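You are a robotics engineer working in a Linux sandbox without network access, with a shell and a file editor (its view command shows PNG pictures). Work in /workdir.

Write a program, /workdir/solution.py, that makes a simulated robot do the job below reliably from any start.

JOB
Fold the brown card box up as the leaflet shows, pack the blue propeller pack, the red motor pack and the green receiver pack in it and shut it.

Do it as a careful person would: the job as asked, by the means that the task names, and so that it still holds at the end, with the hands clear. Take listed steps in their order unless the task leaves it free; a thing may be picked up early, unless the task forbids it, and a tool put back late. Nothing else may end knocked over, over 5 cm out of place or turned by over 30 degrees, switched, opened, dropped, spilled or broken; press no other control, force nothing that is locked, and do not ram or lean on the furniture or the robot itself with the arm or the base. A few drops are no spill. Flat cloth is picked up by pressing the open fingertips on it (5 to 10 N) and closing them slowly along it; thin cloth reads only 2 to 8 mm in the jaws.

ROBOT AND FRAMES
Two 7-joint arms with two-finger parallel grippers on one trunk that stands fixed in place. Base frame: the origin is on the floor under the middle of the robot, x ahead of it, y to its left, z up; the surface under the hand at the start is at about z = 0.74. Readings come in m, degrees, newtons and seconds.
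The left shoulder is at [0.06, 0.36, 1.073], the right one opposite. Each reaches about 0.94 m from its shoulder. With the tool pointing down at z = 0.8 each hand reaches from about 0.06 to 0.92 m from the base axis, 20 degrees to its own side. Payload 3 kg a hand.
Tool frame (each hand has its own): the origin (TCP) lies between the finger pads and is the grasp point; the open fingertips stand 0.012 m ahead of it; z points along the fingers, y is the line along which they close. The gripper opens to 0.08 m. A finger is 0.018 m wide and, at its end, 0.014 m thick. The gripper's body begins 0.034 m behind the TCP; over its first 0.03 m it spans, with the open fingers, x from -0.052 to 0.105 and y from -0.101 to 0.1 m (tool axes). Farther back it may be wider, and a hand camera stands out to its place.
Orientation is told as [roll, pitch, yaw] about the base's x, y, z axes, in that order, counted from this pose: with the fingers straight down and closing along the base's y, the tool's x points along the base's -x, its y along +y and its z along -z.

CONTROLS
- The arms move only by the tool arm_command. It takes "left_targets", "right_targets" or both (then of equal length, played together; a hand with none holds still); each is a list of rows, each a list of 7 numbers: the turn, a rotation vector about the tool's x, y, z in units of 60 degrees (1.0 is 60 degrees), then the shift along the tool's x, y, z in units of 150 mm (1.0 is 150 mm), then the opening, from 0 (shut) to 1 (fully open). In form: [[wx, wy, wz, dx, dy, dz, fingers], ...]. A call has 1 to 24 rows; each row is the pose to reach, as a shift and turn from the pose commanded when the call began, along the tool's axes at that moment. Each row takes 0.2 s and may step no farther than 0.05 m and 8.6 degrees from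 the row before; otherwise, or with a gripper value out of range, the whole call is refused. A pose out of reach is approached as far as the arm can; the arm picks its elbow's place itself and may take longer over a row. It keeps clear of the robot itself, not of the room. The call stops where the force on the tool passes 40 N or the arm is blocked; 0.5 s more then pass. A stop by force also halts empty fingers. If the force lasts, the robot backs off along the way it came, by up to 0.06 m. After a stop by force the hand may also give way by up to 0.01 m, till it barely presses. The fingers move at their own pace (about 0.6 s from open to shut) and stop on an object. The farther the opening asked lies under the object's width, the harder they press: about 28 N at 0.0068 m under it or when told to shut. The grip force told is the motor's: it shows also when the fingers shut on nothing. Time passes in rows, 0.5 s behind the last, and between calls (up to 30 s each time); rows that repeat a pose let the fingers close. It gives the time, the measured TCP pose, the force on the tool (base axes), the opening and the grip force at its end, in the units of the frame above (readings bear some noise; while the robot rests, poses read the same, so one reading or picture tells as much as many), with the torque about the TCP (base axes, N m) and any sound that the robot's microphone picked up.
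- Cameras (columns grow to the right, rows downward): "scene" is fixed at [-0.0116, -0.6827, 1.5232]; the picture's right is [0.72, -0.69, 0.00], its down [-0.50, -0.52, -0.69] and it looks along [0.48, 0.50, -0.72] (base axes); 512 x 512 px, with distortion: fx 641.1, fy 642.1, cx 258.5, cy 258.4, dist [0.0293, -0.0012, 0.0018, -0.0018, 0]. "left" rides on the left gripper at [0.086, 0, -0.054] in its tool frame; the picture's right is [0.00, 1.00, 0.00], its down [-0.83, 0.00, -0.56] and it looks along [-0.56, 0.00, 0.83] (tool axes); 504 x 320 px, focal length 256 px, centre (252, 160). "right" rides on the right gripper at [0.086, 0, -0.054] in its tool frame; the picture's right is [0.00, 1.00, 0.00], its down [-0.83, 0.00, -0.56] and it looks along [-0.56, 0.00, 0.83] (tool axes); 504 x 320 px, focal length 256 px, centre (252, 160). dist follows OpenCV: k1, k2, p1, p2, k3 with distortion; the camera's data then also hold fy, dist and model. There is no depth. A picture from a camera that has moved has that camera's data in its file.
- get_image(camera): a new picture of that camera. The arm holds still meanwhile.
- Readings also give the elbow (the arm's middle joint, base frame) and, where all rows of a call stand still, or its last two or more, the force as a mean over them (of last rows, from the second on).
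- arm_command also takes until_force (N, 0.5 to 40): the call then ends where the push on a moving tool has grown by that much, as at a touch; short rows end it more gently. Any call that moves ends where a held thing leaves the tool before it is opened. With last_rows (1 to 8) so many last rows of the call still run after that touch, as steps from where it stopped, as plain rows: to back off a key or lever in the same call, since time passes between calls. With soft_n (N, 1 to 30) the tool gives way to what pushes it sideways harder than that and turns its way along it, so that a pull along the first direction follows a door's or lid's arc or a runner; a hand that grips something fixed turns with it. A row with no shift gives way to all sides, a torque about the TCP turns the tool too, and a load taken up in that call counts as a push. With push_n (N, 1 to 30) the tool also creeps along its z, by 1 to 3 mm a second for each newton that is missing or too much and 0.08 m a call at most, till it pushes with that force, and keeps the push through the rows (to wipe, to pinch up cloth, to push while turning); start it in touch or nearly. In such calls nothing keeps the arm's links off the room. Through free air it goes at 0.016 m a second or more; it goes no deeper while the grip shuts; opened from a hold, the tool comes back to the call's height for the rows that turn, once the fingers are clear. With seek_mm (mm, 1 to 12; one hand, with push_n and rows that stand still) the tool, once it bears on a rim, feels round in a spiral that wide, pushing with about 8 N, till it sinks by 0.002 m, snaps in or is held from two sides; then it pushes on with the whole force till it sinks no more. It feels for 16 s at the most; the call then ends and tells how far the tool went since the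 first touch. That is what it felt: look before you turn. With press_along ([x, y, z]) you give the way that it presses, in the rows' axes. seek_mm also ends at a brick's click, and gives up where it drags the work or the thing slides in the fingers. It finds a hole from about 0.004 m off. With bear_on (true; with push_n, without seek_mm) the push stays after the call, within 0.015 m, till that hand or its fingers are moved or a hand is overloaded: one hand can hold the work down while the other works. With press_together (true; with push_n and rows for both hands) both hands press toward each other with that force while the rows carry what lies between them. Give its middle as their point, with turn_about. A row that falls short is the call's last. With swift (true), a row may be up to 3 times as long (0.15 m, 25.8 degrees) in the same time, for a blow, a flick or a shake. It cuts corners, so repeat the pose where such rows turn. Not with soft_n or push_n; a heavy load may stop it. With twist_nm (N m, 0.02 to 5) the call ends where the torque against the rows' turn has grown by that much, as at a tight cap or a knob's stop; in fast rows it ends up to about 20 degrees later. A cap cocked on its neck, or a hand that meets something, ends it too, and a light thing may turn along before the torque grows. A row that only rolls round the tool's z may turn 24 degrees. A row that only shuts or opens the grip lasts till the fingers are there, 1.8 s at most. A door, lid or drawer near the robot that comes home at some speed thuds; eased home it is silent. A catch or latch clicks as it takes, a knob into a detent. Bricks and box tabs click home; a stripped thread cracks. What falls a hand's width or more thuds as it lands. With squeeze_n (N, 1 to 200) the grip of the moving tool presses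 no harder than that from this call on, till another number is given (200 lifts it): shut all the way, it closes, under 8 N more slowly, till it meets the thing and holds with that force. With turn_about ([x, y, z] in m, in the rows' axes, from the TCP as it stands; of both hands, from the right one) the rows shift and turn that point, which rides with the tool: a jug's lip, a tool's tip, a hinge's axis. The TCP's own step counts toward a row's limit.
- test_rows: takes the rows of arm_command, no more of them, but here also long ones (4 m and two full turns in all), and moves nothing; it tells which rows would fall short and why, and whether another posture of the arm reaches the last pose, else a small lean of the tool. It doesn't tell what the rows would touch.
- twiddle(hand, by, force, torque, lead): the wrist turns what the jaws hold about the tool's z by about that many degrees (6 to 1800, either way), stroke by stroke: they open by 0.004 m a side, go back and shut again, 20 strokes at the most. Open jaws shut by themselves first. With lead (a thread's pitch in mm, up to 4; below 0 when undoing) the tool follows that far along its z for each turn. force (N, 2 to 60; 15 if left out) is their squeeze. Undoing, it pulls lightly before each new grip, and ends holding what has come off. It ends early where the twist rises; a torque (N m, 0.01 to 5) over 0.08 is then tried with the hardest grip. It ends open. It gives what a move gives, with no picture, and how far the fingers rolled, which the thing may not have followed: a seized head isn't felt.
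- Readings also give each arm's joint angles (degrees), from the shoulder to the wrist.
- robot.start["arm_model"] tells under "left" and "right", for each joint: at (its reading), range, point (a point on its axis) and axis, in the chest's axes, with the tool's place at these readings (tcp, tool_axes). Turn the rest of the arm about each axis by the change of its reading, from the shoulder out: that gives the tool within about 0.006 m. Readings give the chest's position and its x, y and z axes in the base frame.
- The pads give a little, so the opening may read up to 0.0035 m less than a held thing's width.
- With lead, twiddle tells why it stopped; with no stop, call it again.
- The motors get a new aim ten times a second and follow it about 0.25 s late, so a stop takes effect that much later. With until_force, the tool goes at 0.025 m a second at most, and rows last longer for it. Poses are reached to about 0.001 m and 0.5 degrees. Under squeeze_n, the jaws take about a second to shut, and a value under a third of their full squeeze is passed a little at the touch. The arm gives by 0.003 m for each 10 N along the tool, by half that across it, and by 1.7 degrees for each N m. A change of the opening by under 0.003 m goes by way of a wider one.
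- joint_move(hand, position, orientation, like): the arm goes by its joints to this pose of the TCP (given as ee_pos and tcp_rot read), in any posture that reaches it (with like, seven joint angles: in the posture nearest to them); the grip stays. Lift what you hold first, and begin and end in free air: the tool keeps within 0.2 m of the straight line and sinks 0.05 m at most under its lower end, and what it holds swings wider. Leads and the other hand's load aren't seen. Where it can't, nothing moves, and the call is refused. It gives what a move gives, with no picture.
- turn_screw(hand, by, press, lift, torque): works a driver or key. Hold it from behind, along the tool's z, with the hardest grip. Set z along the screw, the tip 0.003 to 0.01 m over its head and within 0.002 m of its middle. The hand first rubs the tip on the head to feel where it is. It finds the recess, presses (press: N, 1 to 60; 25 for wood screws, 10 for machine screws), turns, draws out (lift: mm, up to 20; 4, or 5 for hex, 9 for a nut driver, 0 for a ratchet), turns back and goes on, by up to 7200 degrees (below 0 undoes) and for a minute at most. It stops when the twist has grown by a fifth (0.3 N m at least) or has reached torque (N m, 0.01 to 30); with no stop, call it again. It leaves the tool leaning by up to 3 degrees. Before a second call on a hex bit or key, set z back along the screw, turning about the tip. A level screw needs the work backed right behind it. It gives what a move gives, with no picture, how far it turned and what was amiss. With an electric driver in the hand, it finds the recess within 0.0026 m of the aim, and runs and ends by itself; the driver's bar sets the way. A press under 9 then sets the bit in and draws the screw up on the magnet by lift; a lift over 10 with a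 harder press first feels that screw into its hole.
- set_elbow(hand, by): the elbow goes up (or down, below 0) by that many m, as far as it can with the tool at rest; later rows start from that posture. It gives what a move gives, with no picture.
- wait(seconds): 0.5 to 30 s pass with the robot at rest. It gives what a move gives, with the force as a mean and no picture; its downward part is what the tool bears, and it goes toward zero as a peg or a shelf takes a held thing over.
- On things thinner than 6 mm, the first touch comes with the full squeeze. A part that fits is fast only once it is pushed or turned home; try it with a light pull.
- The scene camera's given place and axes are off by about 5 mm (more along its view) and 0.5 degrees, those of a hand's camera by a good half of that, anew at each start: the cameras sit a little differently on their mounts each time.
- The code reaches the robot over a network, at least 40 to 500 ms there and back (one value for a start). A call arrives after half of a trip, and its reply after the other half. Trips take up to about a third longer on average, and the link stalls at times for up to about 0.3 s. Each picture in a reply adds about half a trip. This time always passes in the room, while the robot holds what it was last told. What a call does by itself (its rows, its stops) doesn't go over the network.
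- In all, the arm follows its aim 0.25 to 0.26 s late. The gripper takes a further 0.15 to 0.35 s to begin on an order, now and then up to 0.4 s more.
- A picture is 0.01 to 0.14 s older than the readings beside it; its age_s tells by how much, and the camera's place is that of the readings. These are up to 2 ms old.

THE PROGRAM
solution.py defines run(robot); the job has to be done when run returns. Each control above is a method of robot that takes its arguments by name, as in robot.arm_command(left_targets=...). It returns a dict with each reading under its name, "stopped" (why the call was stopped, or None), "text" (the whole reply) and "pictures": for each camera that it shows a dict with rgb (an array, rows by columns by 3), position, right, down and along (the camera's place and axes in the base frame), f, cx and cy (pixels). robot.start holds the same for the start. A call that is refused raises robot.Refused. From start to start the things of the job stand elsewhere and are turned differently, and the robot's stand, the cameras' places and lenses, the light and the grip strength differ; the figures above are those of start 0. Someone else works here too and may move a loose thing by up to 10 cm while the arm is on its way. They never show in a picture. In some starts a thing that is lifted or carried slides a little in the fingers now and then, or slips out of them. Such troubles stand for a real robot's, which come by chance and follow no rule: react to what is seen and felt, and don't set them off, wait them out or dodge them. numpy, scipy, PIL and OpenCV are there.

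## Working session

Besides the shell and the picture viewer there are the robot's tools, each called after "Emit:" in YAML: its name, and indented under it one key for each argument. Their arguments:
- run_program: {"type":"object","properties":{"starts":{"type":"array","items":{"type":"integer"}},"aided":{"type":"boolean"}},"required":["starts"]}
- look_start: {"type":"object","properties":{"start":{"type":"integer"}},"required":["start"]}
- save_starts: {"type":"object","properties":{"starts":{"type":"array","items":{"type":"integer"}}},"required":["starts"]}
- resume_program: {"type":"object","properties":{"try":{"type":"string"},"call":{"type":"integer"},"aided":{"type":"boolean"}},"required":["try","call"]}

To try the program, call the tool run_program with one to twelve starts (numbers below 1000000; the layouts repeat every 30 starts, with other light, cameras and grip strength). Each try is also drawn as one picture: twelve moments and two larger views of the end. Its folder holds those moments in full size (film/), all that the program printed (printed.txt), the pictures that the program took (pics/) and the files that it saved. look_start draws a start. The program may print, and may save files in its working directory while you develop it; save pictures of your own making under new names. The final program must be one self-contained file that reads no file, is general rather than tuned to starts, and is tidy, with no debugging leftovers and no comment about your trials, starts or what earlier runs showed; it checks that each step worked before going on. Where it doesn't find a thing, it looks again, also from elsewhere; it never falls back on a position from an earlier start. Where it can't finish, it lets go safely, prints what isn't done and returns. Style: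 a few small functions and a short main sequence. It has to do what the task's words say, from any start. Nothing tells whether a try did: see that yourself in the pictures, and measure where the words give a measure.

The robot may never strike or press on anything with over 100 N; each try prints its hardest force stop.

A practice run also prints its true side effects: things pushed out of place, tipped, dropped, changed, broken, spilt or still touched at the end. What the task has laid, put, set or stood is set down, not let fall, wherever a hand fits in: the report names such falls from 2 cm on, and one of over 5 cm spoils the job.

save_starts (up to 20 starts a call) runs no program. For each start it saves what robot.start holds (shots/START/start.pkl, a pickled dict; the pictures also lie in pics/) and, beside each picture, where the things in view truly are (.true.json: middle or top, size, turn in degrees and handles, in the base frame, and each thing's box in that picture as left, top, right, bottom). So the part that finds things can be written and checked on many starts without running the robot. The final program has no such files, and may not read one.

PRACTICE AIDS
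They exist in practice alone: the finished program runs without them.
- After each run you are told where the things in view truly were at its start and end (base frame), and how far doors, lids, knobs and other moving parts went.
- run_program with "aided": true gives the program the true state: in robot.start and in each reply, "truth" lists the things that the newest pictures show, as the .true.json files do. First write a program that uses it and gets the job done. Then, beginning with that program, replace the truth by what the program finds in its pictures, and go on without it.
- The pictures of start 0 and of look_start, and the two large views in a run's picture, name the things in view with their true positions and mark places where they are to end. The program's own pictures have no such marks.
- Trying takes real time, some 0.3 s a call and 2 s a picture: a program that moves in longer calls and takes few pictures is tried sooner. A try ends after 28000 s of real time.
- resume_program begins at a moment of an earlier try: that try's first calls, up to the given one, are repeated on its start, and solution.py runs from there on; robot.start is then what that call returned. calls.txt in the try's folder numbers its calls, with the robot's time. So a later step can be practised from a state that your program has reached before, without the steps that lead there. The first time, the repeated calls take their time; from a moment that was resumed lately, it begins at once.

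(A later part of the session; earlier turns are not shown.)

Emit:
run_program:
  starts: [2,3,10,15,19,23,27,9]
  aided: true

```text
start 2: the program ran to its end; ended at 748 s after 288 calls; force stops 0; side effects: none; picture: runs/089_start2/film.png
truly, at the start (base frame, m): brown card box middle [0.43, 0.003, 0.741], turned 156.0 degrees; blue propeller pack middle [0.381, 0.242, 0.749], turned 68.0 degrees; brown card box inside top [0.429, 0.001, 0.743], turned 156.0 degrees; red motor pack middle [0.475, 0.25, 0.75], turned -87.0 degrees; green receiver pack middle [0.629, 0.213, 0.748], turned -129.0 degrees; brown card box left side middle [0.519, -0.036, 0.741], turned to -0.0 degrees (shut 90.0, open 0.0); brown card box left front ear middle [0.564, 0.067, 0.741], turned to -0.0 degrees (shut 90.0, open 0.0); brown card box front wall middle [0.475, 0.105, 0.741], turned to -0.0 degrees (shut 90.0, open 0.0); box leaflet middle [0.699, -0.07, 0.873], turned -90.0 degrees; brown card box left back ear middle [0.474, -0.139, 0.741], turned to 0.0 degrees (shut 90.0, open 0.0); brown card box back wall middle [0.385, -0.1, 0.741], turned to -0.0 degrees (shut 90.0, open 0.0); brown card box wall top middle [0.486, 0.132, 0.741], turned to -0.0 degrees (shut 90.0, open 0.0); brown card box right side middle [0.341, 0.042, 0.741], turned to -0.0 degrees (shut 90.0, open 0.0); brown card box inner wall middle [0.498, 0.158, 0.741], turned to -0.0 degrees (shut 90.0, open 0.0); brown card box right front ear middle [0.386, 0.145, 0.741], turned to -0.0 degrees (shut 90.0, open 0.0); brown card box right back ear middle [0.296, -0.061, 0.741], turned to 0.0 degrees (shut 90.0, open 0.0)
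truly, at the end (base frame, m): brown card box middle [0.433, -0.019, 0.741], turned 177.0 degrees; brown card box wall top middle [0.437, 0.064, 0.793], turned to 80.2 degrees (shut 90.0, open 0.0); brown card box lid flap middle [0.437, 0.056, 0.772], turned to 87.4 degrees (shut 90.0, open 0.0); brown card box inner wall middle [0.437, 0.061, 0.768], turned to 98.9 degrees (shut 90.0, open 0.0); brown card box front wall middle [0.437, 0.068, 0.767], turned to 89.5 degrees (shut 90.0, open 0.0); brown card box lid middle [0.433, -0.026, 0.793], turned to 92.3 degrees (shut 90.0, open 0.0); brown card box back wall middle [0.429, -0.107, 0.767], turned to 87.5 degrees (shut 90.0, open 0.0); brown card box left lid wing middle [0.5, -0.026, 0.773], turned to 89.3 degrees (shut 90.0, open 0.0); brown card box right lid wing middle [0.366, -0.019, 0.773], turned to 89.9 degrees (shut 90.0, open 0.0); brown card box left side middle [0.505, -0.023, 0.767], turned to 89.2 degrees (shut 90.0, open 0.0); brown card box right side middle [0.362, -0.015, 0.767], turned to 90.3 degrees (shut 90.0, open 0.0); box leaflet middle [0.699, -0.07, 0.873], turned -90.0 degrees
truly, parts that move: brown card box left side turns from 90 (shut) to 0 (open) degrees: -0 at the start, -0 to 124 on the way, 89.2 at the end; brown card box left front ear turns from 90 (shut) to 0 (open) degrees: -0 at the start, -0.2 to 166.5 on the way, 89.6 at the end; brown card box front wall turns from 90 (shut) to 0 (open) degrees: -0 at the start, -0.6 to 97.7 on the way, 89.5 at the end; brown card box left back ear turns from 90 (shut) to 0 (open) degrees: 0 at the start, 0 to 166.1 on the way, 89.7 at the end; brown card box back wall turns from 90 (shut) to 0 (open) degrees: -0 at the start,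 -0.5 to 90.5 on the way, 87.5 at the end; brown card box wall top turns from 90 (shut) to 0 (open) degrees: -0 at the start, -0.1 to 80.4 on the way, 80.2 at the end; brown card box right side turns from 90 (shut) to 0 (open) degrees: -0 at the start, -1.3 to 126.4 on the way, 90.3 at the end; brown card box inner wall turns from 90 (shut) to 0 (open) degrees: -0 at the start, -0 to 120.8 on the way, 98.9 at the end

start 3: the program ran to its end; ended at 414 s after 180 calls; force stops 2, the hardest at 48 N; side effects: none; picture: runs/089_start3/film.png
truly, at the start (base frame, m): brown card box middle [0.489, -0.171, 0.741], turned 156.0 degrees; blue propeller pack middle [0.393, 0.143, 0.749], turned -132.0 degrees; brown card box inside top [0.489, -0.173, 0.743], turned 156.0 degrees; red motor pack middle [0.453, 0.06, 0.75], turned -4.0 degrees; green receiver pack middle [0.548, 0.127, 0.748], turned 104.0 degrees; box leaflet middle [0.749, -0.163, 0.873], turned -90.0 degrees; label carton middle [0.783, -0.225, 1.249], turned -94.0 degrees; lamp strip carton middle [0.783, -0.317, 1.262], turned -87.0 degrees; brown card box left side middle [0.579, -0.21, 0.741], turned to -0.0 degrees (shut 90.0, open 0.0); connector carton middle [0.783, -0.407, 1.24], turned -92.0 degrees; brown card box left back ear middle [0.534, -0.312, 0.741], turned to 0.0 degrees (shut 90.0, open 0.0); brown card box left front ear middle [0.623, -0.107, 0.741], turned to -0.0 degrees (shut 90.0, open 0.0); brown card box inner wall middle [0.557, -0.016, 0.741], turned to -0.0 degrees (shut 90.0, open 0.0); brown card box back wall middle [0.445, -0.274, 0.741], turned to -0.0 degrees (shut 90.0, open 0.0); brown card box wall top middle [0.546, -0.042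, 0.741], turned to -0.0 degrees (shut 90.0, open 0.0); brown card box front wall middle [0.534, -0.068, 0.741], turned to -0.0 degrees (shut 90.0, open 0.0)
truly, at the end (base frame, m): brown card box middle [0.471, -0.13, 0.741], turned 178.0 degrees; blue propeller pack middle [0.393, 0.143, 0.749], turned -132.0 degrees; brown card box inside top [0.471, -0.132, 0.743], turned 178.0 degrees; green receiver pack middle [0.548, 0.127, 0.748], turned 104.0 degrees; brown card box inner wall middle [0.474, -0.033, 0.799], turned to 68.3 degrees (shut 90.0, open 0.0); brown card box wall top middle [0.475, -0.011, 0.784], turned to 35.0 degrees (shut 90.0, open 0.0); brown card box left front ear middle [0.53, -0.049, 0.777], turned to 89.6 degrees (shut 90.0, open 0.0); brown card box front wall middle [0.474, -0.027, 0.761], turned to 49.7 degrees (shut 90.0, open 0.0); brown card box right front ear middle [0.416, -0.046, 0.778], turned to 90.2 degrees (shut 90.0, open 0.0); brown card box left back ear middle [0.526, -0.215, 0.777], turned to 90.6 degrees (shut 90.0, open 0.0); brown card box lid middle [0.465, -0.35, 0.742], turned to -0.1 degrees (shut 90.0, open 0.0); brown card box left lid wing middle [0.551, -0.355, 0.742], turned to 0.2 degrees (shut 90.0, open 0.0); brown card box back wall middle [0.468, -0.243, 0.742], turned to 0.1 degrees (shut 90.0, open 0.0); brown card box left side middle [0.554, -0.133, 0.764], turned to 63.4 degrees (shut 90.0, open 0.0); brown card box right back ear middle [0.411, -0.212, 0.777], turned to 90.4 degrees (shut 90.0, open 0.0); brown card box right side middle [0.388, -0.128, 0.764], turned to 62.6 degrees (shut 90.0, open 0.0)
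truly, parts that move: brown card box left side turns from 90 (shut) to 0 (open) degrees: -0 at the start, -0 to 125 on the way, 63.4 at the end; brown card box left back ear turns from 90 (shut) to 0 (open) degrees: 0 at the start, 0 to 165.3 on the way, 90.6 at the end; brown card box left front ear turns from 90 (shut) to 0 (open) degrees: -0 at the start, -0 to 165.7 on the way, 89.6 at the end; brown card box inner wall turns from 90 (shut) to 0 (open) degrees: -0 at the start, -0 to 121.8 on the way, 68.3 at the end; brown card box back wall turns from 90 (shut) to 0 (open) degrees: -0 at the start, -0.7 to 0.6 on the way, 0.1 at the end; brown card box wall top turns from 90 (shut) to 0 (open) degrees: -0 at the start, -0.2 to 64.6 on the way, 35 at the end; brown card box front wall turns from 90 (shut) to 0 (open) degrees: -0 at the start, -0.3 to 96.5 on the way, 49.7 at the end; brown card box right back ear turns from 90 (shut) to 0 (open) degrees: 0 at the start, 0 to 167 on the way, 90.4 at the end

start 10: the program ran to its end; ended at 763 s after 338 calls; force stops 3, the hardest at 40 N; side effects: none; picture: runs/089_start10/film.png
truly, at the start (base frame, m): brown card box middle [0.391, -0.208, 0.741], turned -174.0 degrees; blue propeller pack middle [0.362, 0.103, 0.749], turned 23.0 degrees; brown card box inside top [0.392, -0.209, 0.743], turned -174.0 degrees; red motor pack middle [0.542, 0.076, 0.75], turned -159.0 degrees; green receiver pack middle [0.574, 0.143, 0.748], turned 0.0 degrees; box leaflet middle [0.635, -0.201, 0.873], turned -90.0 degrees; brown card box left back ear middle [0.5, -0.308, 0.741], turned to 0.0 degrees (shut 90.0, open 0.0); brown card box left side middle [0.488, -0.197, 0.741],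 turned to -0.0 degrees (shut 90.0, open 0.0); brown card box left lid wing middle [0.502, -0.419, 0.741], turned to 0.0 degrees (shut 90.0, open 0.0); brown card box back wall middle [0.404, -0.319, 0.741], turned to -0.0 degrees (shut 90.0, open 0.0); brown card box lid middle [0.415, -0.426, 0.741], turned to 0.0 degrees (shut 90.0, open 0.0); connector carton middle [0.683, -0.407, 1.24], turned -92.0 degrees; brown card box left front ear middle [0.475, -0.085, 0.741], turned to -0.0 degrees (shut 90.0, open 0.0); brown card box right back ear middle [0.307, -0.329, 0.741], turned to 0.0 degrees (shut 90.0, open 0.0); brown card box front wall middle [0.379, -0.096, 0.741], turned to -0.0 degrees (shut 90.0, open 0.0); brown card box right side middle [0.295, -0.218, 0.741], turned to -0.0 degrees (shut 90.0, open 0.0)
truly, at the end (base frame, m): brown card box middle [0.367, 0.06, 0.741], turned -177.0 degrees; brown card box wall top middle [0.363, 0.143, 0.792], turned to 93.3 degrees (shut 90.0, open 0.0); brown card box lid flap middle [0.363, 0.135, 0.774], turned to 87.8 degrees (shut 90.0, open 0.0); brown card box front wall middle [0.363, 0.147, 0.767], turned to 89.5 degrees (shut 90.0, open 0.0); brown card box inner wall middle [0.363, 0.14, 0.767], turned to 85.9 degrees (shut 90.0, open 0.0); brown card box lid middle [0.368, 0.053, 0.794], turned to 91.8 degrees (shut 90.0, open 0.0); brown card box left lid wing middle [0.435, 0.06, 0.774], turned to 89.2 degrees (shut 90.0, open 0.0); brown card box back wall middle [0.372, -0.028, 0.767], turned to 87.4 degrees (shut 90.0, open 0.0); brown card box left side middle [0.439, 0.064, 0.767], turned to 89.6 degrees (shut 90.0, open 0.0); brown card box right lid wing middle [0.3, 0.053, 0.774],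 turned to 88.9 degrees (shut 90.0, open 0.0); brown card box right side middle [0.296, 0.056, 0.767], turned to 90.0 degrees (shut 90.0, open 0.0); box leaflet middle [0.635, -0.201, 0.873], turned -90.0 degrees
truly, parts that move: brown card box left back ear turns from 90 (shut) to 0 (open) degrees: 0 at the start, 0 to 168.5 on the way, 89.4 at the end; brown card box left side turns from 90 (shut) to 0 (open) degrees: -0 at the start, -0 to 126.2 on the way, 89.6 at the end; brown card box left lid wing turns from 90 (shut) to 0 (open) degrees: 0 at the start, 0 to 172 on the way, 89.2 at the end; brown card box back wall turns from 90 (shut) to 0 (open) degrees: -0 at the start, -1.1 to 90.5 on the way, 87.4 at the end; brown card box lid turns from 90 (shut) to 0 (open) degrees: 0 at the start, -1.3 to 91.8 on the way, 91.8 at the end; brown card box left front ear turns from 90 (shut) to 0 (open) degrees: -0 at the start, -0 to 162.8 on the way, 89.6 at the end; brown card box right back ear turns from 90 (shut) to 0 (open) degrees: 0 at the start, 0 to 168.1 on the way, 89.5 at the end; brown card box front wall turns from 90 (shut) to 0 (open) degrees: -0 at the start, -0.3 to 93.3 on the way, 89.5 at the end

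start 15: the program ran to its end; ended at 727 s after 324 calls; force stops 4, the hardest at 49 N; side effects: none; picture: runs/089_start15/film.png
truly, at the start (base frame, m): brown card box middle [0.385, -0.247, 0.741], turned 173.0 degrees; blue propeller pack middle [0.318, 0.078, 0.749], turned 40.0 degrees; brown card box inside top [0.385, -0.249, 0.743], turned 173.0 degrees; red motor pack middle [0.305, -0.019, 0.75], turned 68.0 degrees; green receiver pack middle [0.414, 0.064, 0.748], turned -136.0 degrees; brown card box left side middle [0.481, -0.258, 0.741], turned to -0.0 degrees (shut 90.0, open 0.0); brown card box front wall middle [0.398, -0.136, 0.741], turned to -0.0 degrees (shut 90.0, open 0.0); brown card box back wall middle [0.372, -0.359, 0.741], turned to -0.0 degrees (shut 90.0, open 0.0); brown card box left front ear middle [0.494, -0.147, 0.741], turned to -0.0 degrees (shut 90.0, open 0.0); box leaflet middle [0.649, -0.27, 0.873], turned -90.0 degrees; brown card box right side middle [0.288, -0.236, 0.741], turned to -0.0 degrees (shut 90.0, open 0.0); brown card box left back ear middle [0.469, -0.369, 0.741], turned to 0.0 degrees (shut 90.0, open 0.0); brown card box wall top middle [0.401, -0.107, 0.741], turned to -0.0 degrees (shut 90.0, open 0.0); brown card box right front ear middle [0.301, -0.125, 0.741], turned to -0.0 degrees (shut 90.0, open 0.0); brown card box inner wall middle [0.404, -0.079, 0.741], turned to 0.0 degrees (shut 90.0, open 0.0); brown card box right back ear middle [0.276, -0.347, 0.741], turned to 0.0 degrees (shut 90.0, open 0.0)
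truly, at the end (base frame, m): brown card box middle [0.499, -0.02, 0.759], turned 156.0 degrees; blue propeller pack middle [0.563, 0.062, 0.749], turned -91.0 degrees; brown card box inside top [0.498, -0.021, 0.76], turned 156.0 degrees; red motor pack middle [0.494, 0.091, 0.75], turned 90.0 degrees; green receiver pack middle [0.603, 0.011, 0.748], turned -90.0 degrees; brown card box wall top middle [0.527, 0.046, 0.826], turned to 93.3 degrees (shut 90.0, open 0.0); brown card box right lid wing middle [0.34, -0.191, 0.759], turned to 60.0 degrees (shut 90.0, open 0.0); brown card box right side middle [0.432, 0.004, 0.784], turned to 91.5 degrees (shut 90.0, open 0.0); brown card box front wall middle [0.531, 0.053, 0.802], turned to 89.5 degrees (shut 90.0, open 0.0); brown card box inner wall middle [0.528, 0.047, 0.801], turned to 85.9 degrees (shut 90.0, open 0.0); brown card box right back ear middle [0.425, -0.083, 0.766], turned to 87.5 degrees (shut 90.0, open 0.0); brown card box lid middle [0.412, -0.219, 0.742], turned to -1.5 degrees (shut 90.0, open 0.0); brown card box left lid wing middle [0.472, -0.249, 0.762], turned to 88.4 degrees (shut 90.0, open 0.0); brown card box left back ear middle [0.503, -0.117, 0.767], turned to 88.7 degrees (shut 90.0, open 0.0); brown card box back wall middle [0.454, -0.121, 0.742], turned to 13.1 degrees (shut 90.0, open 0.0); brown card box lid flap middle [0.371, -0.312, 0.742], turned to 0.3 degrees (shut 90.0, open 0.0)
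truly, parts that move: brown card box left side turns from 90 (shut) to 0 (open) degrees: -0 at the start, -0 to 128.8 on the way, 89.6 at the end; brown card box front wall turns from 90 (shut) to 0 (open) degrees: -0 at the start, -0.6 to 96.1 on the way, 89.5 at the end; brown card box back wall turns from 90 (shut) to 0 (open) degrees: -0 at the start, -0.7 to 13.6 on the way, 13.1 at the end; brown card box left front ear turns from 90 (shut) to 0 (open) degrees: -0 at the start, -0 to 166.7 on the way, 89.6 at the end; brown card box right side turns from 90 (shut) to 0 (open) degrees: -0 at the start, -0.1 to 126.5 on the way, 91.5 at the end; brown card box left back ear turns from 90 (shut) to 0 (open) degrees: 0 at the start, 0 to 166.4 on the way, 88.7 at the end; brown card box wall top turns from 90 (shut) to 0 (open) degrees: -0 at the start, -0.2 to 93.4 on the way, 93.3 at the end; brown card box right front ear turns from 90 (shut) to 0 (open) degrees: -0 at the start, -0 to 165.7 on the way, 89.6 at the end

start 19: the program ran to its end; ended at 421 s after 163 calls; force stops 2, the hardest at 52 N; side effects: none; picture: runs/089_start19/film.png
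truly, at the start (base frame, m): brown card box middle [0.511, -0.103, 0.741], turned -166.0 degrees; blue propeller pack middle [0.508, 0.198, 0.749], turned -68.0 degrees; brown card box inside top [0.511, -0.104, 0.743], turned -166.0 degrees; red motor pack middle [0.62, 0.12, 0.75], turned 47.0 degrees; green receiver pack middle [0.65, 0.224, 0.748], turned 140.0 degrees; brown card box back wall middle [0.538, -0.212, 0.741], turned to -0.0 degrees (shut 90.0, open 0.0); brown card box lid middle [0.564, -0.315, 0.741], turned to 0.0 degrees (shut 90.0, open 0.0); brown card box left back ear middle [0.632, -0.188, 0.741], turned to 0.0 degrees (shut 90.0, open 0.0); brown card box left lid wing middle [0.649, -0.298, 0.741], turned to 0.0 degrees (shut 90.0, open 0.0); brown card box right back ear middle [0.444, -0.235, 0.741], turned to 0.0 degrees (shut 90.0, open 0.0); brown card box right lid wing middle [0.481, -0.34, 0.741], turned to 0.0 degrees (shut 90.0, open 0.0); brown card box left side middle [0.605, -0.079, 0.741], turned to -0.0 degrees (shut 90.0, open 0.0); box leaflet middle [0.799, -0.12, 0.873], turned -90.0 degrees; brown card box right side middle [0.417, -0.126, 0.741], turned to -0.0 degrees (shut 90.0, open 0.0); brown card box lid flap middle [0.589, -0.415, 0.741], turned to 0.0 degrees (shut 90.0, open 0.0); label carton middle [0.833, -0.175, 1.249], turned -94.0 degrees
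truly, at the end (base frame, m): brown card box middle [0.524, -0.101, 0.741], turned 179.0 degrees; blue propeller pack middle [0.508, 0.198, 0.749], turned -68.0 degrees; brown card box inside top [0.524, -0.103, 0.743], turned 179.0 degrees; red motor pack middle [0.62, 0.12, 0.75], turned 47.0 degrees; green receiver pack middle [0.65, 0.224, 0.748], turned 140.0 degrees; brown card box inner wall middle [0.525, -0.001, 0.797], turned to 67.3 degrees (shut 90.0, open 0.0); brown card box wall top middle [0.526, 0.021, 0.782], turned to 38.6 degrees (shut 90.0, open 0.0); brown card box left front ear middle [0.582, -0.019, 0.777], turned to 91.2 degrees (shut 90.0, open 0.0); brown card box front wall middle [0.526, 0.003, 0.76], turned to 46.6 degrees (shut 90.0, open 0.0); brown card box right front ear middle [0.469, -0.017, 0.777], turned to 90.2 degrees (shut 90.0, open 0.0); brown card box left back ear middle [0.58, -0.185, 0.777], turned to 89.7 degrees (shut 90.0, open 0.0); brown card box lid middle [0.521, -0.32, 0.742], turned to -0.1 degrees (shut 90.0, open 0.0); brown card box right back ear middle [0.466, -0.184, 0.777], turned to 89.5 degrees (shut 90.0, open 0.0); brown card box left lid wing middle [0.608, -0.325, 0.742], turned to 0.2 degrees (shut 90.0, open 0.0); brown card box back wall middle [0.523, -0.213, 0.742], turned to 0.1 degrees (shut 90.0, open 0.0); brown card box left side middle [0.607, -0.102, 0.765], turned to 63.9 degrees (shut 90.0, open 0.0)
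truly, parts that move: brown card box back wall turns from 90 (shut) to 0 (open) degrees: -0 at the start, -0.5 to 0.7 on the way, 0.1 at the end; brown card box lid turns from 90 (shut) to 0 (open) degrees: 0 at the start, -0.3 to 0.4 on the way, -0.1 at the end; brown card box left back ear turns from 90 (shut) to 0 (open) degrees: 0 at the start, 0 to 167 on the way, 89.7 at the end; brown card box left lid wing turns from 90 (shut) to 0 (open) degrees: 0 at the start, 0 to 0.3 on the way, 0.2 at the end; brown card box right back ear turns from 90 (shut) to 0 (open) degrees: 0 at the start, 0 to 167 on the way, 89.5 at the end; brown card box right lid wing turns from 90 (shut) to 0 (open) degrees: 0 at the start, 0 to 0.3 on the way, 0.3 at the end; brown card box left side turns from 90 (shut) to 0 (open) degrees: -0 at the start, -0 to 125.3 on the way, 63.9 at the end; brown card box right side turns from 90 (shut) to 0 (open) degrees: -0 at the start, -0.1 to 122.6 on the way, 80.4 at the end

start 23: the program ran to its end; ended at 892 s after 376 calls; force stops 0; side effects: none; picture: runs/089_start23/film.png
truly, at the start (base frame, m): brown card box middle [0.401, -0.066, 0.741], turned -174.0 degrees; blue propeller pack middle [0.322, 0.223, 0.749], turned -163.0 degrees; brown card box inside top [0.402, -0.068, 0.743], turned -174.0 degrees; red motor pack middle [0.407, 0.179, 0.75], turned -102.0 degrees; green receiver pack middle [0.475, 0.204, 0.748], turned 76.0 degrees; light switch middle [0.736, 0.26, 1.15], turned to 9.0 degrees (shut -9.0, open 9.0); brown card box left side middle [0.498, -0.055, 0.741], turned to -0.0 degrees (shut 90.0, open 0.0); brown card box right side middle [0.305, -0.077, 0.741], turned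 to -0.0 degrees (shut 90.0, open 0.0); brown card box front wall middle [0.389, 0.045, 0.741], turned to -0.0 degrees (shut 90.0, open 0.0); box leaflet middle [0.649, -0.12, 0.873], turned -90.0 degrees; brown card box back wall middle [0.414, -0.178, 0.741], turned to -0.0 degrees (shut 90.0, open 0.0); brown card box wall top middle [0.386, 0.074, 0.741], turned to -0.0 degrees (shut 90.0, open 0.0); brown card box left front ear middle [0.485, 0.056, 0.741], turned to -0.0 degrees (shut 90.0, open 0.0); brown card box left back ear middle [0.51, -0.167, 0.741], turned to 0.0 degrees (shut 90.0, open 0.0); brown card box right front ear middle [0.292, 0.035, 0.741], turned to -0.0 degrees (shut 90.0, open 0.0); brown card box right back ear middle [0.317, -0.188, 0.741], turned to 0.0 degrees (shut 90.0, open 0.0)
truly, at the end (base frame, m): brown card box wall top middle [0.485, 0.084, 0.792], turned to 91.6 degrees (shut 90.0, open 0.0); brown card box right lid wing middle [0.397, 0.018, 0.773], turned to 89.0 degrees (shut 90.0, open 0.0); brown card box lid middle [0.461, -0.003, 0.793], turned to 92.1 degrees (shut 90.0, open 0.0); brown card box right side middle [0.394, 0.023, 0.767], turned to 91.0 degrees (shut 90.0, open 0.0); brown card box lid flap middle [0.483, 0.076, 0.773], turned to 87.5 degrees (shut 90.0, open 0.0); brown card box inner wall middle [0.484, 0.08, 0.767], turned to 87.6 degrees (shut 90.0, open 0.0); brown card box front wall middle [0.486, 0.087, 0.767], turned to 89.5 degrees (shut 90.0, open 0.0); brown card box back wall middle [0.439, -0.081, 0.767], turned to 87.5 degrees (shut 90.0, open 0.0); brown card box left side middle [0.532, -0.016, 0.767], turned to 89.4 degrees (shut 90.0, open 0.0); box leaflet middle [0.651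, -0.12, 0.873], turned -91.0 degrees
truly, parts that move: light switch turns from -9 (shut) to 9 (open) degrees: 9 at the start, 9 to 9 on the way, 9 at the end; brown card box left side turns from 90 (shut) to 0 (open) degrees: -0 at the start, -0 to 125.8 on the way, 89.4 at the end; brown card box right side turns from 90 (shut) to 0 (open) degrees: -0 at the start, -0.1 to 125.7 on the way, 91 at the end; brown card box front wall turns from 90 (shut) to 0 (open) degrees: -0 at the start, -0.3 to 99.9 on the way, 89.5 at the end; brown card box back wall turns from 90 (shut) to 0 (open) degrees: -0 at the start, -0.9 to 90.5 on the way, 87.5 at the end; brown card box wall top turns from 90 (shut) to 0 (open) degrees: -0 at the start, -0.2 to 93 on the way, 91.6 at the end; brown card box left front ear turns from 90 (shut) to 0 (open) degrees: -0 at the start, -0 to 165.8 on the way, 89.6 at the end; brown card box left back ear turns from 90 (shut) to 0 (open) degrees: 0 at the start, 0 to 165.8 on the way, 89.4 at the end

start 27: the program ran to its end; ended at 474 s after 208 calls; force stops 4, the hardest at 46 N; side effects: none; picture: runs/089_start27/film.png
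truly, at the start (base frame, m): brown card box middle [0.471, -0.251, 0.741], turned -178.0 degrees; blue propeller pack middle [0.338, 0.022, 0.749], turned -85.0 degrees; brown card box inside top [0.471, -0.252, 0.743], turned -178.0 degrees; red motor pack middle [0.464, -0.004, 0.75], turned 157.0 degrees; green receiver pack middle [0.601, -0.003, 0.748], turned -120.0 degrees; bearing carton middle [0.733, -0.062, 1.243], turned -87.0 degrees; label carton middle [0.733, -0.325, 1.249], turned -94.0 degrees; brown card box back wall middle [0.475, -0.363, 0.741], turned to -0.0 degrees (shut 90.0, open 0.0); brown card box right back ear middle [0.378, -0.365, 0.741], turned to 0.0 degrees (shut 90.0, open 0.0); lens carton middle [0.733, -0.241, 1.247], turned -89.0 degrees; lamp strip carton middle [0.733, -0.417, 1.262], turned -87.0 degrees; box leaflet middle [0.699, -0.27, 0.873], turned -90.0 degrees; brown card box left back ear middle [0.572, -0.359, 0.741], turned to 0.0 degrees (shut 90.0, open 0.0); brown card box right side middle [0.374, -0.254, 0.741], turned to -0.0 degrees (shut 90.0, open 0.0); brown card box lid middle [0.478, -0.47, 0.741], turned to 0.0 degrees (shut 90.0, open 0.0); brown card box left side middle [0.568, -0.248, 0.741], turned to -0.0 degrees (shut 90.0, open 0.0)
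truly, at the end (base frame, m): brown card box middle [0.447, -0.214, 0.741], turned 180.0 degrees; blue propeller pack middle [0.572, 0.073, 0.749], turned -90.0 degrees; brown card box inside top [0.447, -0.216, 0.743], turned 180.0 degrees; red motor pack middle [0.653, 0.051, 0.75], turned 90.0 degrees; green receiver pack middle [0.601, -0.003, 0.748], turned -120.0 degrees; brown card box inner wall middle [0.447, -0.117, 0.802], turned to 56.4 degrees (shut 90.0, open 0.0); brown card box wall top middle [0.447, -0.096, 0.785], turned to 39.5 degrees (shut 90.0, open 0.0); brown card box right front ear middle [0.391, -0.131, 0.777], turned to 89.6 degrees (shut 90.0, open 0.0); brown card box left front ear middle [0.504, -0.131, 0.777], turned to 88.7 degrees (shut 90.0, open 0.0); brown card box front wall middle [0.447, -0.112, 0.762], turned to 51.3 degrees (shut 90.0, open 0.0); brown card box right back ear middle [0.388, -0.306, 0.776], turned to 72.0 degrees (shut 90.0, open 0.0); brown card box lid middle [0.446, -0.434, 0.741], turned to 0.0 degrees (shut 90.0, open 0.0); brown card box left back ear middle [0.503, -0.299, 0.777], turned to 87.4 degrees (shut 90.0, open 0.0); brown card box back wall middle [0.446, -0.327, 0.741], turned to 0.0 degrees (shut 90.0, open 0.0); brown card box right lid wing middle [0.359, -0.437, 0.742], turned to 0.3 degrees (shut 90.0, open 0.0); brown card box right side middle [0.364, -0.214, 0.765], turned to 64.1 degrees (shut 90.0, open 0.0)
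truly, parts that move: brown card box back wall turns from 90 (shut) to 0 (open) degrees: -0 at the start, -1 to 0.6 on the way, 0 at the end; brown card box right back ear turns from 90 (shut) to 0 (open) degrees: 0 at the start, 0 to 165.6 on the way, 72 at the end; brown card box left back ear turns from 90 (shut) to 0 (open) degrees: 0 at the start, 0 to 166.2 on the way, 87.4 at the end; brown card box right side turns from 90 (shut) to 0 (open) degrees: -0 at the start, -0.1 to 126.1 on the way, 64.1 at the end; brown card box lid turns from 90 (shut) to 0 (open) degrees: 0 at the start, -0.4 to 1.4 on the way, 0 at the end; brown card box left side turns from 90 (shut) to 0 (open) degrees: -0 at the start, -0 to 125.8 on the way, 63.9 at the end; brown card box right front ear turns from 90 (shut) to 0 (open) degrees: -0 at the start, -0 to 165.8 on the way, 89.6 at the end; brown card box inner wall turns from 90 (shut) to 0 (open) degrees: 0 at the start, -0.5 to 110.5 on the way, 56.4 at the end

start 9: the program ran to its end; ended at 124 s after 64 calls; force stops 1, the hardest at 40 N; side effects: spares box is still touched; picture: runs/089_start9/film.png
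truly, at the start (base frame, m): brown card box middle [0.502, -0.188, 0.741], turned -177.0 degrees; blue propeller pack middle [0.666, 0.072, 0.749], turned 75.0 degrees; brown card box inside top [0.502, -0.19, 0.743], turned -177.0 degrees; red motor pack middle [0.398, 0.059, 0.75], turned 99.0 degrees; green receiver pack middle [0.561, 0.085, 0.748], turned -19.0 degrees; box leaflet middle [0.749, -0.27, 0.873], turned -90.0 degrees; brown card box left back ear middle [0.605, -0.294, 0.741], turned to 0.0 degrees (shut 90.0, open 0.0); brown card box back wall middle [0.508, -0.3, 0.741], turned to -0.0 degrees (shut 90.0, open 0.0); brown card box left side middle [0.599, -0.183, 0.741], turned to -0.0 degrees (shut 90.0, open 0.0); brown card box left lid wing middle [0.601, -0.405, 0.741], turned to 0.0 degrees (shut 90.0, open 0.0); brown card box inner wall middle [0.492, -0.019, 0.741], turned to 0.0 degrees (shut 90.0, open 0.0); brown card box lid middle [0.515, -0.407, 0.741], turned to 0.0 degrees (shut 90.0, open 0.0); label carton middle [0.783, -0.325, 1.249], turned -94.0 degrees; brown card box wall top middle [0.494, -0.047, 0.741], turned to -0.0 degrees (shut 90.0, open 0.0); brown card box left front ear middle [0.592, -0.07, 0.741], turned to -0.0 degrees (shut 90.0, open 0.0); brown card box front wall middle [0.495, -0.076, 0.741], turned to -0.0 degrees (shut 90.0, open 0.0)
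truly, at the end (base frame, m): brown card box middle [0.47, -0.189, 0.741], turned 179.0 degrees; blue propeller pack middle [0.666, 0.072, 0.749], turned 75.0 degrees; brown card box inside top [0.47, -0.19, 0.743], turned 179.0 degrees; green receiver pack middle [0.561, 0.085, 0.748], turned -19.0 degrees; brown card box right side middle [0.374, -0.187, 0.751], turned to 22.0 degrees (shut 90.0, open 0.0); brown card box left side middle [0.566, -0.191, 0.749], turned to 16.1 degrees (shut 90.0, open 0.0); brown card box back wall middle [0.467, -0.301, 0.742], turned to 0.0 degrees (shut 90.0, open 0.0); brown card box left back ear middle [0.563, -0.302, 0.749], turned to 0.0 degrees (shut 90.0, open 0.0); brown card box right front ear middle [0.377, -0.074, 0.751], turned to 0.0 degrees (shut 90.0, open 0.0); brown card box right back ear middle [0.372, -0.299, 0.751], turned to 0.1 degrees (shut 90.0, open 0.0); brown card box front wall middle [0.472, -0.076, 0.742], turned to 0.1 degrees (shut 90.0, open 0.0); brown card box left front ear middle [0.568, -0.078, 0.749], turned to 0.3 degrees (shut 90.0, open 0.0); brown card box wall top middle [0.472, -0.048, 0.742], turned to 0.0 degrees (shut 90.0, open 0.0); brown card box inner wall middle [0.473, -0.019, 0.742], turned to 0.1 degrees (shut 90.0, open 0.0); brown card box lid middle [0.465, -0.408, 0.742], turned to -0.1 degrees (shut 90.0, open 0.0); brown card box left lid wing middle [0.552, -0.413, 0.742], turned to 0.0 degrees (shut 90.0, open 0.0)
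truly, parts that move: brown card box left back ear turns from 90 (shut) to 0 (open) degrees: 0 at the start, 0 to 0 on the way, 0 at the end; brown card box back wall turns from 90 (shut) to 0 (open) degrees: -0 at the start, -0 to 0.2 on the way, 0 at the end; brown card box left side turns from 90 (shut) to 0 (open) degrees: -0 at the start, -0 to 47.4 on the way, 16.1 at the end; brown card box left lid wing turns from 90 (shut) to 0 (open) degrees: 0 at the start, 0 to 0 on the way, 0 at the end; brown card box inner wall turns from 90 (shut) to 0 (open) degrees: 0 at the start, 0 to 0.1 on the way, 0.1 at the end; brown card box lid turns from 90 (shut) to 0 (open) degrees: 0 at the start, -0.2 to 0 on the way, -0.1 at the end; brown card box wall top turns from 90 (shut) to 0 (open) degrees: -0 at the start, -0 to -0 on the way, 0 at the end; brown card box left front ear turns from 90 (shut) to 0 (open) degrees: -0 at the start, -0 to 0.3 on the way, 0.3 at the end
```

```bash
cd /workdir; cat > dev/tr.sh <<'E'
# troubles of a run
for d in /workdir/runs/$1_*; do echo "== $(basename $d)"; grep -n -B1 "^While\|^Not done\|^The box\|Error" $d/log.txt | grep -v "^--" | sed -E 's/  +/ /g; s/\[ /[/g; s/ (rfe|lfe|rs|ls|rbe|lbe|fw)=(88|89|9[0-4])//g' | cut -c1-${2:-230}; grep -A12 Traceback $d/printed.txt | tail -4; done
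E
cat > dev/l.sh <<'E'
# run start from to
sed -n "$3,$4p" /workdir/runs/$1_start$2/log.txt | sed -E 's/  +/ /g; s/\[ /[/g; s/ \]/]/g; s/ (rfe|lfe|rs|ls|rbe|lbe|fw)=(88|89|9[0-4])//g' | cut -c1-${5:-220}
E
bash dev/tr.sh 089
```

```text
== 089_start10
34-[29] shove_blank:219 R[-1.3 -357.8 0.9] g60.0/0 F[0 1 0] b[0 0 0]1 ['stops so far: 1, the hardest at 40 N', 'stopped in row 8 (right hand): the force on the tool passed its limit at 40 N (the readings are from after the stop); 
35:While trying to lay the blank straight: a move was stopped: stopped in row 8 (right hand): the force on the tool passed its limit at 40 N (the readings are from after the stop); the commanded pose is now the measured one
59-[50] lift_edge:238 lF[-2 2 6] R[135.5 -19.7 0.5] g13.9/0 F[0 0 0] b[0 -1 0]0 ['stops so far: 2, the hardest at 40 N', 'stopped in row 5 (right hand): the force on the tool passed its limit at 40 N (the readings are from after t
60:While trying to fold the far side: a move was stopped: stopped in row 5 (right hand): the force on the tool passed its limit at 40 N (the readings are from after the stop); the commanded pose is now the measured one
177-[158] raise_front:313 L[0.1 67.9 80.8] g0.0/28 F[0 2 1] b[0 -1 0]0 ls=63 lfe=105 rs=63 iw=8 wt=27 rfe=105 ['stops so far: 3, the hardest at 40 N', 'stopped in row 14 (left hand): the arm was blocked (hand on something outside)
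178:While trying to fold the front wall: a move was stopped: stopped in row 14 (left hand): the arm was blocked (hand on something outside); the commanded pose is now the measured one
347-[315] swing_lid:419 L[0.1 77.6 59.7] g79.8/0 F[0 0 1] b[0 1 0]0 llw=90 l=43 iw=86 wt=93 rlw=89 lf=47 ['stops so far: 4, the hardest at 40 N', 'stopped in row 2 (left hand): the force on the tool passed its limit at 40 N (the r
348:While trying to shut the lid: a move was stopped: stopped in row 2 (left hand): the force on the tool passed its limit at 40 N (the readings are from after the stop); the commanded pose is now the measured one
374-frame [367.4 59.8 740. ] 3.1 {'g': array([-28., 30.]), 'r': array([32., 28.]), 'b': array([-0., -37.])}
375:The box is folded, packed and shut.
== 089_start15
170-[154] lift_edge:238 L[0.5 204.7 0.7] g8.2/0 F[-1 1 4] rF[0 -1 29] b[0 0 0]0 ls=65 rs=63 ['stops so far: 1, the hardest at 40 N', 'stopped in row 5 (left hand): the force on the tool passed its limit at 40 N (the readings are f
171:While trying to fold the front wall: a move was stopped: stopped in row 5 (left hand): the force on the tool passed its limit at 40 N (the readings are from after the stop); the commanded pose is now the measured one
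182-[164] lift_edge:238 L[-0.2 205.1 1.1] g0.0/0 F[-4 7 12] rF[-2 -3 31] b[-1 0 0]0 ls=65 rs=63 ['stops so far: 2, the hardest at 40 N', 'stopped in row 4 (left hand): the force on the tool passed its limit at 40 N (the readings a
183:While trying to fold the front wall: a move was stopped: stopped in row 4 (left hand): the force on the tool passed its limit at 40 N (the readings are from after the stop); the commanded pose is now the measured one
263-[239] lift_edge:239 L[-121.6 -215.1 -0.5] g0.0/0 F[0 1 -1] rF[-1 1 4] b[0 1 0]0 llw=20 ['stops so far: 3, the hardest at 40 N', 'stopped in row 5 (left hand): the force on the tool passed its limit at 40 N (the readings are fr
264:While trying to fold the near wing: a move was stopped: stopped in row 5 (left hand): the force on the tool passed its limit at 40 N (the readings are from after the stop); the commanded pose is now the measured one
295-[267] pin:186 L[-0.8 75.8 58.4] g79.6/0 F[-2 0 6] b[-1 1 0]-0 wt=93 iw=86 llw=90 ['stops so far: 4, the hardest at 49 N', 'stopped in row 11 (left hand): the force on the tool passed its limit at 49 N (the readings are from af
296:While trying to fold the back wall: a move was stopped: stopped in row 11 (left hand): the force on the tool passed its limit at 49 N (the readings are from after the stop); the commanded pose is now the measured one
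358-frame [498.9 -19.7 740. ] -23.6 {'g': array([83., 70.]), 'r': array([-49., 99.]), 'b': array([26., 101.])}
359:Not done: could not fold the near wing
== 089_start19
151-[138] lock_front:339 L[0.4 83.2 9.9] g28.4/0 F[1 1 3] rF[0 0 6] b[2 0 0]-0 iw=108 wt=71 
152:While trying to fold the inner wall: the front wall's tabs did not click home
163-[148] lock_front:334 L[2.1 67.1 55.4] g36.7/0 F[0 1 6] rF[0 0 6] b[2 0 0]-0 ls=85 rs=86 iw=68 wt=48 fw=57 lfe=96 ['stops so far: 1, the hardest at 52 N', 'stopped in row 9 (left hand): the force on the tool passed its limit at
164:While trying to fold the inner wall: a move was stopped: stopped in row 9 (left hand): the force on the tool passed its limit at 52 N (the readings are from after the stop); the commanded pose is now the measured one
175-[158] lock_front:334 L[2.3 72.4 52.9] g36.4/1 F[-1 1 7] rF[-2 -1 8] b[0 0 -1]-0 iw=69 wt=50 fw=53 lfe=100 ['stops so far: 2, the hardest at 52 N', 'stopped in row 9 (left hand): the force on the tool passed its limit at 43 N (
176:While trying to fold the inner wall: a move was stopped: stopped in row 9 (left hand): the force on the tool passed its limit at 43 N (the readings are from after the stop); the commanded pose is now the measured one
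182-frame [524.1 -101.3 740. ] -0.7 {'g': array([122., 327.]), 'r': array([93., 223.]), 'b': array([-20., 299.])}
183:Not done: could not fold the inner wall
== 089_start2
314-frame [433. -18.7 740. ] -3.0 {'g': array([-25., 23.]), 'r': array([34., 29.]), 'b': array([2., -39.])}
315:The box is folded, packed and shut.
== 089_start23
409-frame [462.7 3.7 740. ] -15.7 {'g': array([-25., 29.]), 'r': array([34., 27.]), 'b': array([-1., -37.])}
410:The box is folded, packed and shut.
== 089_start27
165-[149] lift_edge:238 L[0.3 203.1 0.9] g9.0/0 F[0 0 1] rF[0 -1 3] b[0 0 0]0 rs=63 ls=63 ['stops so far: 1, the hardest at 40 N', 'stopped in row 3 (left hand): the force on the tool passed its limit at 40 N (the readings are fro
166:While trying to fold the front wall: a move was stopped: stopped in row 3 (left hand): the force on the tool passed its limit at 40 N (the readings are from after the stop); the commanded pose is now the measured one
186-[168] raise_front:313 L[0.2 86. 84.3] g0.0/21 F[0 1 2] rF[-2 -4 28] b[1 -1 0]0 rs=63 ls=63 iw=12 fw=79 wt=29 ['left hand out of reach, approached as far as the arm can: row 10 (row 10: the arm would meet the other arm; short b
187:While trying to fold the front wall: a move was stopped: out of reach
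203-[183] lock_front:338 L[3.2 84.3 9.5] g9.1/27 F[-4 12 26] rF[1 -2 8] b[3 1 0]-1 iw=106 wt=74 ['stops so far: 2, the hardest at 40 N', 'stopped in row 2 (left hand): the force on the tool passed its limit at 40 N (the readings a
204:While trying to fold the inner wall: a move was stopped: stopped in row 2 (left hand): the force on the tool passed its limit at 40 N (the readings are from after the stop); the commanded pose is now the measured one
215-[193] lock_front:334 L[1.9 64.1 62.9] g41.3/0 F[0 1 8] rF[0 0 6] b[5 0 0]0 rbe=72 lbe=85 rs=65 rfe=98 iw=55 fw=57 wt=46 ['stops so far: 3, the hardest at 46 N', 'stopped in row 7 (left hand): the force on the tool passed its l
216:While trying to fold the inner wall: a move was stopped: stopped in row 7 (left hand): the force on the tool passed its limit at 46 N (the readings are from after the stop); the commanded pose is now the measured one
227-[203] lock_front:334 L[0.2 62.2 62.2] g40.7/1 F[-2 2 8] b[9 -2 0]0 rbe=72 lbe=87 rs=65 ls=65 rfe=103 iw=54 fw=60 wt=46 lfe=103 ['stops so far: 4, the hardest at 46 N', 'stopped in row 7 (left hand): the force on the tool passe
228:While trying to fold the inner wall: a move was stopped: stopped in row 7 (left hand): the force on the tool passed its limit at 44 N (the readings are from after the stop); the commanded pose is now the measured one
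234-frame [446.6 -214.4 740. ] -0.3 {'g': array([153., 212.]), 'r': array([205., 266.]), 'b': array([124., 288.])}
235:Not done: could not fold the inner wall
== 089_start3
170-[155] lock_front:339 L[1.4 82.6 10.5] g28.5/0 F[2 0 4] rF[-1 0 7] b[0 -1 0]1 iw=104 wt=63 rbe=95 
171:While trying to fold the inner wall: the front wall's tabs did not click home
182-[165] lock_front:334 L[1.7 67.3 56.2] g35.7/0 F[1 1 5] rF[0 1 5] b[1 0 -1]-0 ls=83 lfe=100 iw=70 wt=44 fw=57 rfe=97 rs=84 ['stops so far: 1, the hardest at 48 N', 'stopped in row 9 (left hand): the force on the tool passed its
183:While trying to fold the inner wall: a move was stopped: stopped in row 9 (left hand): the force on the tool passed its limit at 48 N (the readings are from after the stop); the commanded pose is now the measured one
194-[175] lock_front:334 L[0.9 66. 56.7] g40.9/0 F[-1 1 5] rF[0 -1 6] b[1 0 -1]-0 ls=83 lfe=95 iw=71 wt=43 fw=56 rs=84 ['stops so far: 2, the hardest at 48 N', 'stopped in row 8 (left hand): the force on the tool passed its limit 
195:While trying to fold the inner wall: a move was stopped: stopped in row 8 (left hand): the force on the tool passed its limit at 43 N (the readings are from after the stop); the commanded pose is now the measured one
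201-frame [471.4 -130.5 740. ] -1.8 {'g': array([69., 260.]), 'r': array([223., 255.]), 'b': array([-87., 271.])}
202:Not done: could not fold the inner wall
== 089_start9
70-[64] travel:174 L[-137.6 20.5 12.5] g0.0/22 F[0 0 0] R[40.3 -23.7 6.7] g79.5/0 F[-1 2 3] b[6 0 -1]-0 ls=16 rs=22 ['stops so far: 1, the hardest at 40 N', 'stopped in row 2 (right hand): the force on the tool passed its limit at
71:Not done: a move was stopped: stopped in row 2 (right hand): the force on the tool passed its limit at 40 N (the readings are from after the stop); the commanded pose is now the measured one
```

```bash
cd /workdir; bash dev/l.sh 089 9 56 71 200; echo; bash dev/l.sh 089 10 30 35 200;  echo; bash dev/l.sh 089 10 54 60 200; grep -n "stop" runs/089_start9/calls.txt | head; tail -3 runs/089_start9/calls.txt; cat runs/089_start9/printed.txt
```

```text
[50] lift_edge:233 L[-137.5 20.6 0.4] g0.0/21 F[0 0 0] rF[-7 -3 29] b[1 0 -1]-0 ls=16 
[51] lift_edge:238 L[-134.1 20.7 -0.9] g0.0/22 F[0 0 0] rF[-6 -2 29] b[1 0 -1]-0 ls=16 
[52] lift_edge:238 L[-131.9 20.9 -1.2] g0.0/22 F[0 0 0] rF[-7 -2 28] b[1 0 -1]-0 ls=16 
[53] lift_edge:238 L[-130.7 21.2 -2.1] g0.0/22 F[0 0 0] rF[-6 -2 28] b[1 0 -1]-0 ls=16 
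[54] lift_edge:238 L[-130.1 20.6 -3.1] g0.0/22 F[-2 0 1] rF[-6 -2 28] b[1 0 -1]-0 ls=16 
[55] lift_edge:238 L[-129.9 20.3 -3.5] g0.0/21 F[-5 1 1] rF[-6 -2 28] b[2 0 -1]-0 ls=16 
[56] lift_edge:238 L[-129.8 20.1 -3.7] g0.0/22 F[-8 2 4] rF[-5 -2 27] b[2 0 -1]-0 ls=16 
[57] lift_edge:238 L[-128.8 20.5 -3.7] g0.0/21 F[-9 2 2] rF[-3 -2 26] b[3 0 -1]-0 ls=16 
[58] lift_edge:238 L[-128. 19.9 -4.] g0.0/22 F[-12 3 4] rF[-2 -2 26] b[3 0 -1]-0 ls=16 
[59] lift_edge:238 L[-126.8 20.2 -4.] g0.0/22 F[-12 3 3] rF[1 -2 25] b[4 0 -1]-0 ls=16 
[60] lift_edge:238 L[-125.4 20.8 -3.9] g0.0/22 F[-14 2 1] rF[4 -2 24] b[6 0 -1]-0 ls=16 
[61] lift_edge:238 L[-124.8 20.7 -3.9] g0.0/22 F[-17 4 4] rF[6 -2 22] b[7 0 -1]-0 ls=16 
[62] lift_edge:239 L[-105.3 20.4 33.2] g0.0/21 F[-6 2 1] rF[7 -2 22] b[7 0 -1]-0 ls=16 rs=50 
[63] crack:249 L[-137.6 20.7 8.9] g0.0/22 F[1 0 0] rF[6 -2 22] b[7 0 -1]-0 ls=16 rs=22 
[64] travel:174 L[-137.6 20.5 12.5] g0.0/22 F[0 0 0] R[40.3 -23.7 6.7] g79.5/0 F[-1 2 3] b[6 0 -1]-0 ls=16 rs=22 ['stops so far: 1, the hardest at 40 N', 'stopped in row 2 (right hand): the force on t
Not done: a move was stopped: stopped in row 2 (right hand): the force on the tool passed its limit at 40 N (the readings are from after the stop); the commanded pose is now the measured one

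[26] see_box:777 look left 
[27] see_box:777 look right 
frame [354.6 -205.4 740.] -0.5 {'g': array([216., 350.]), 'r': array([185., 283.]), 'b': array([140., 345.])}
[28] travel:174 L[-0.3 200.9 169.7] g0.0/27 F[0 0 -1] R[-1.2 -363.1 89.7] g60.0/0 F[0 0 0] b[0 0 0]1 
[29] shove_blank:219 R[-1.3 -357.8 0.9] g60.0/0 F[0 1 0] b[0 0 0]1 ['stops so far: 1, the hardest at 40 N', 'stopped in row 8 (right hand): the force on the tool passed its limit at 40 N (the readings
While trying to lay the blank straight: a move was stopped: stopped in row 8 (right hand): the force on the tool passed its limit at 40 N (the readings are from after the stop); the commanded pose is 

frame [352.3 -92.4 740.] -0.4 {'g': array([220., 237.]), 'r': array([189., 170.]), 'b': array([144., 231.])}
[46] travel:174 L[-35.3 25.8 90.7] g79.8/0 F[0 1 0] R[137.7 -21.6 86.3] g0.0/28 F[1 0 0] b[0 0 0]0 ['stops so far: 1, the hardest at 40 N']
[47] pin:186 L[-35.1 24.3 5.9] g80.0/0 F[-1 7 24] b[1 0 0]0 ['stops so far: 1, the hardest at 40 N']
[48] pin:189 L[-35. 24.3 5.9] g80.0/0 F[-1 8 29] b[1 0 0]0 ['stops so far: 1, the hardest at 40 N']
[49] lift_edge:233 lF[-1 8 29] R[137.6 -19.6 3.2] g0.0/27 F[0 0 0] b[1 -1 0]0 ['stops so far: 1, the hardest at 40 N']
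[50] lift_edge:238 lF[-2 2 6] R[135.5 -19.7 0.5] g13.9/0 F[0 0 0] b[0 -1 0]0 ['stops so far: 2, the hardest at 40 N', 'stopped in row 5 (right hand): the force on the tool passed its limit at 40 N (th
While trying to fold the far side: a move was stopped: stopped in row 5 (right hand): the force on the tool passed its limit at 40 N (the readings are from after the stop); the commanded pose is now t
62 120.1 s arm_command
63 122.9 s arm_command
64 124.0 s arm_command
```

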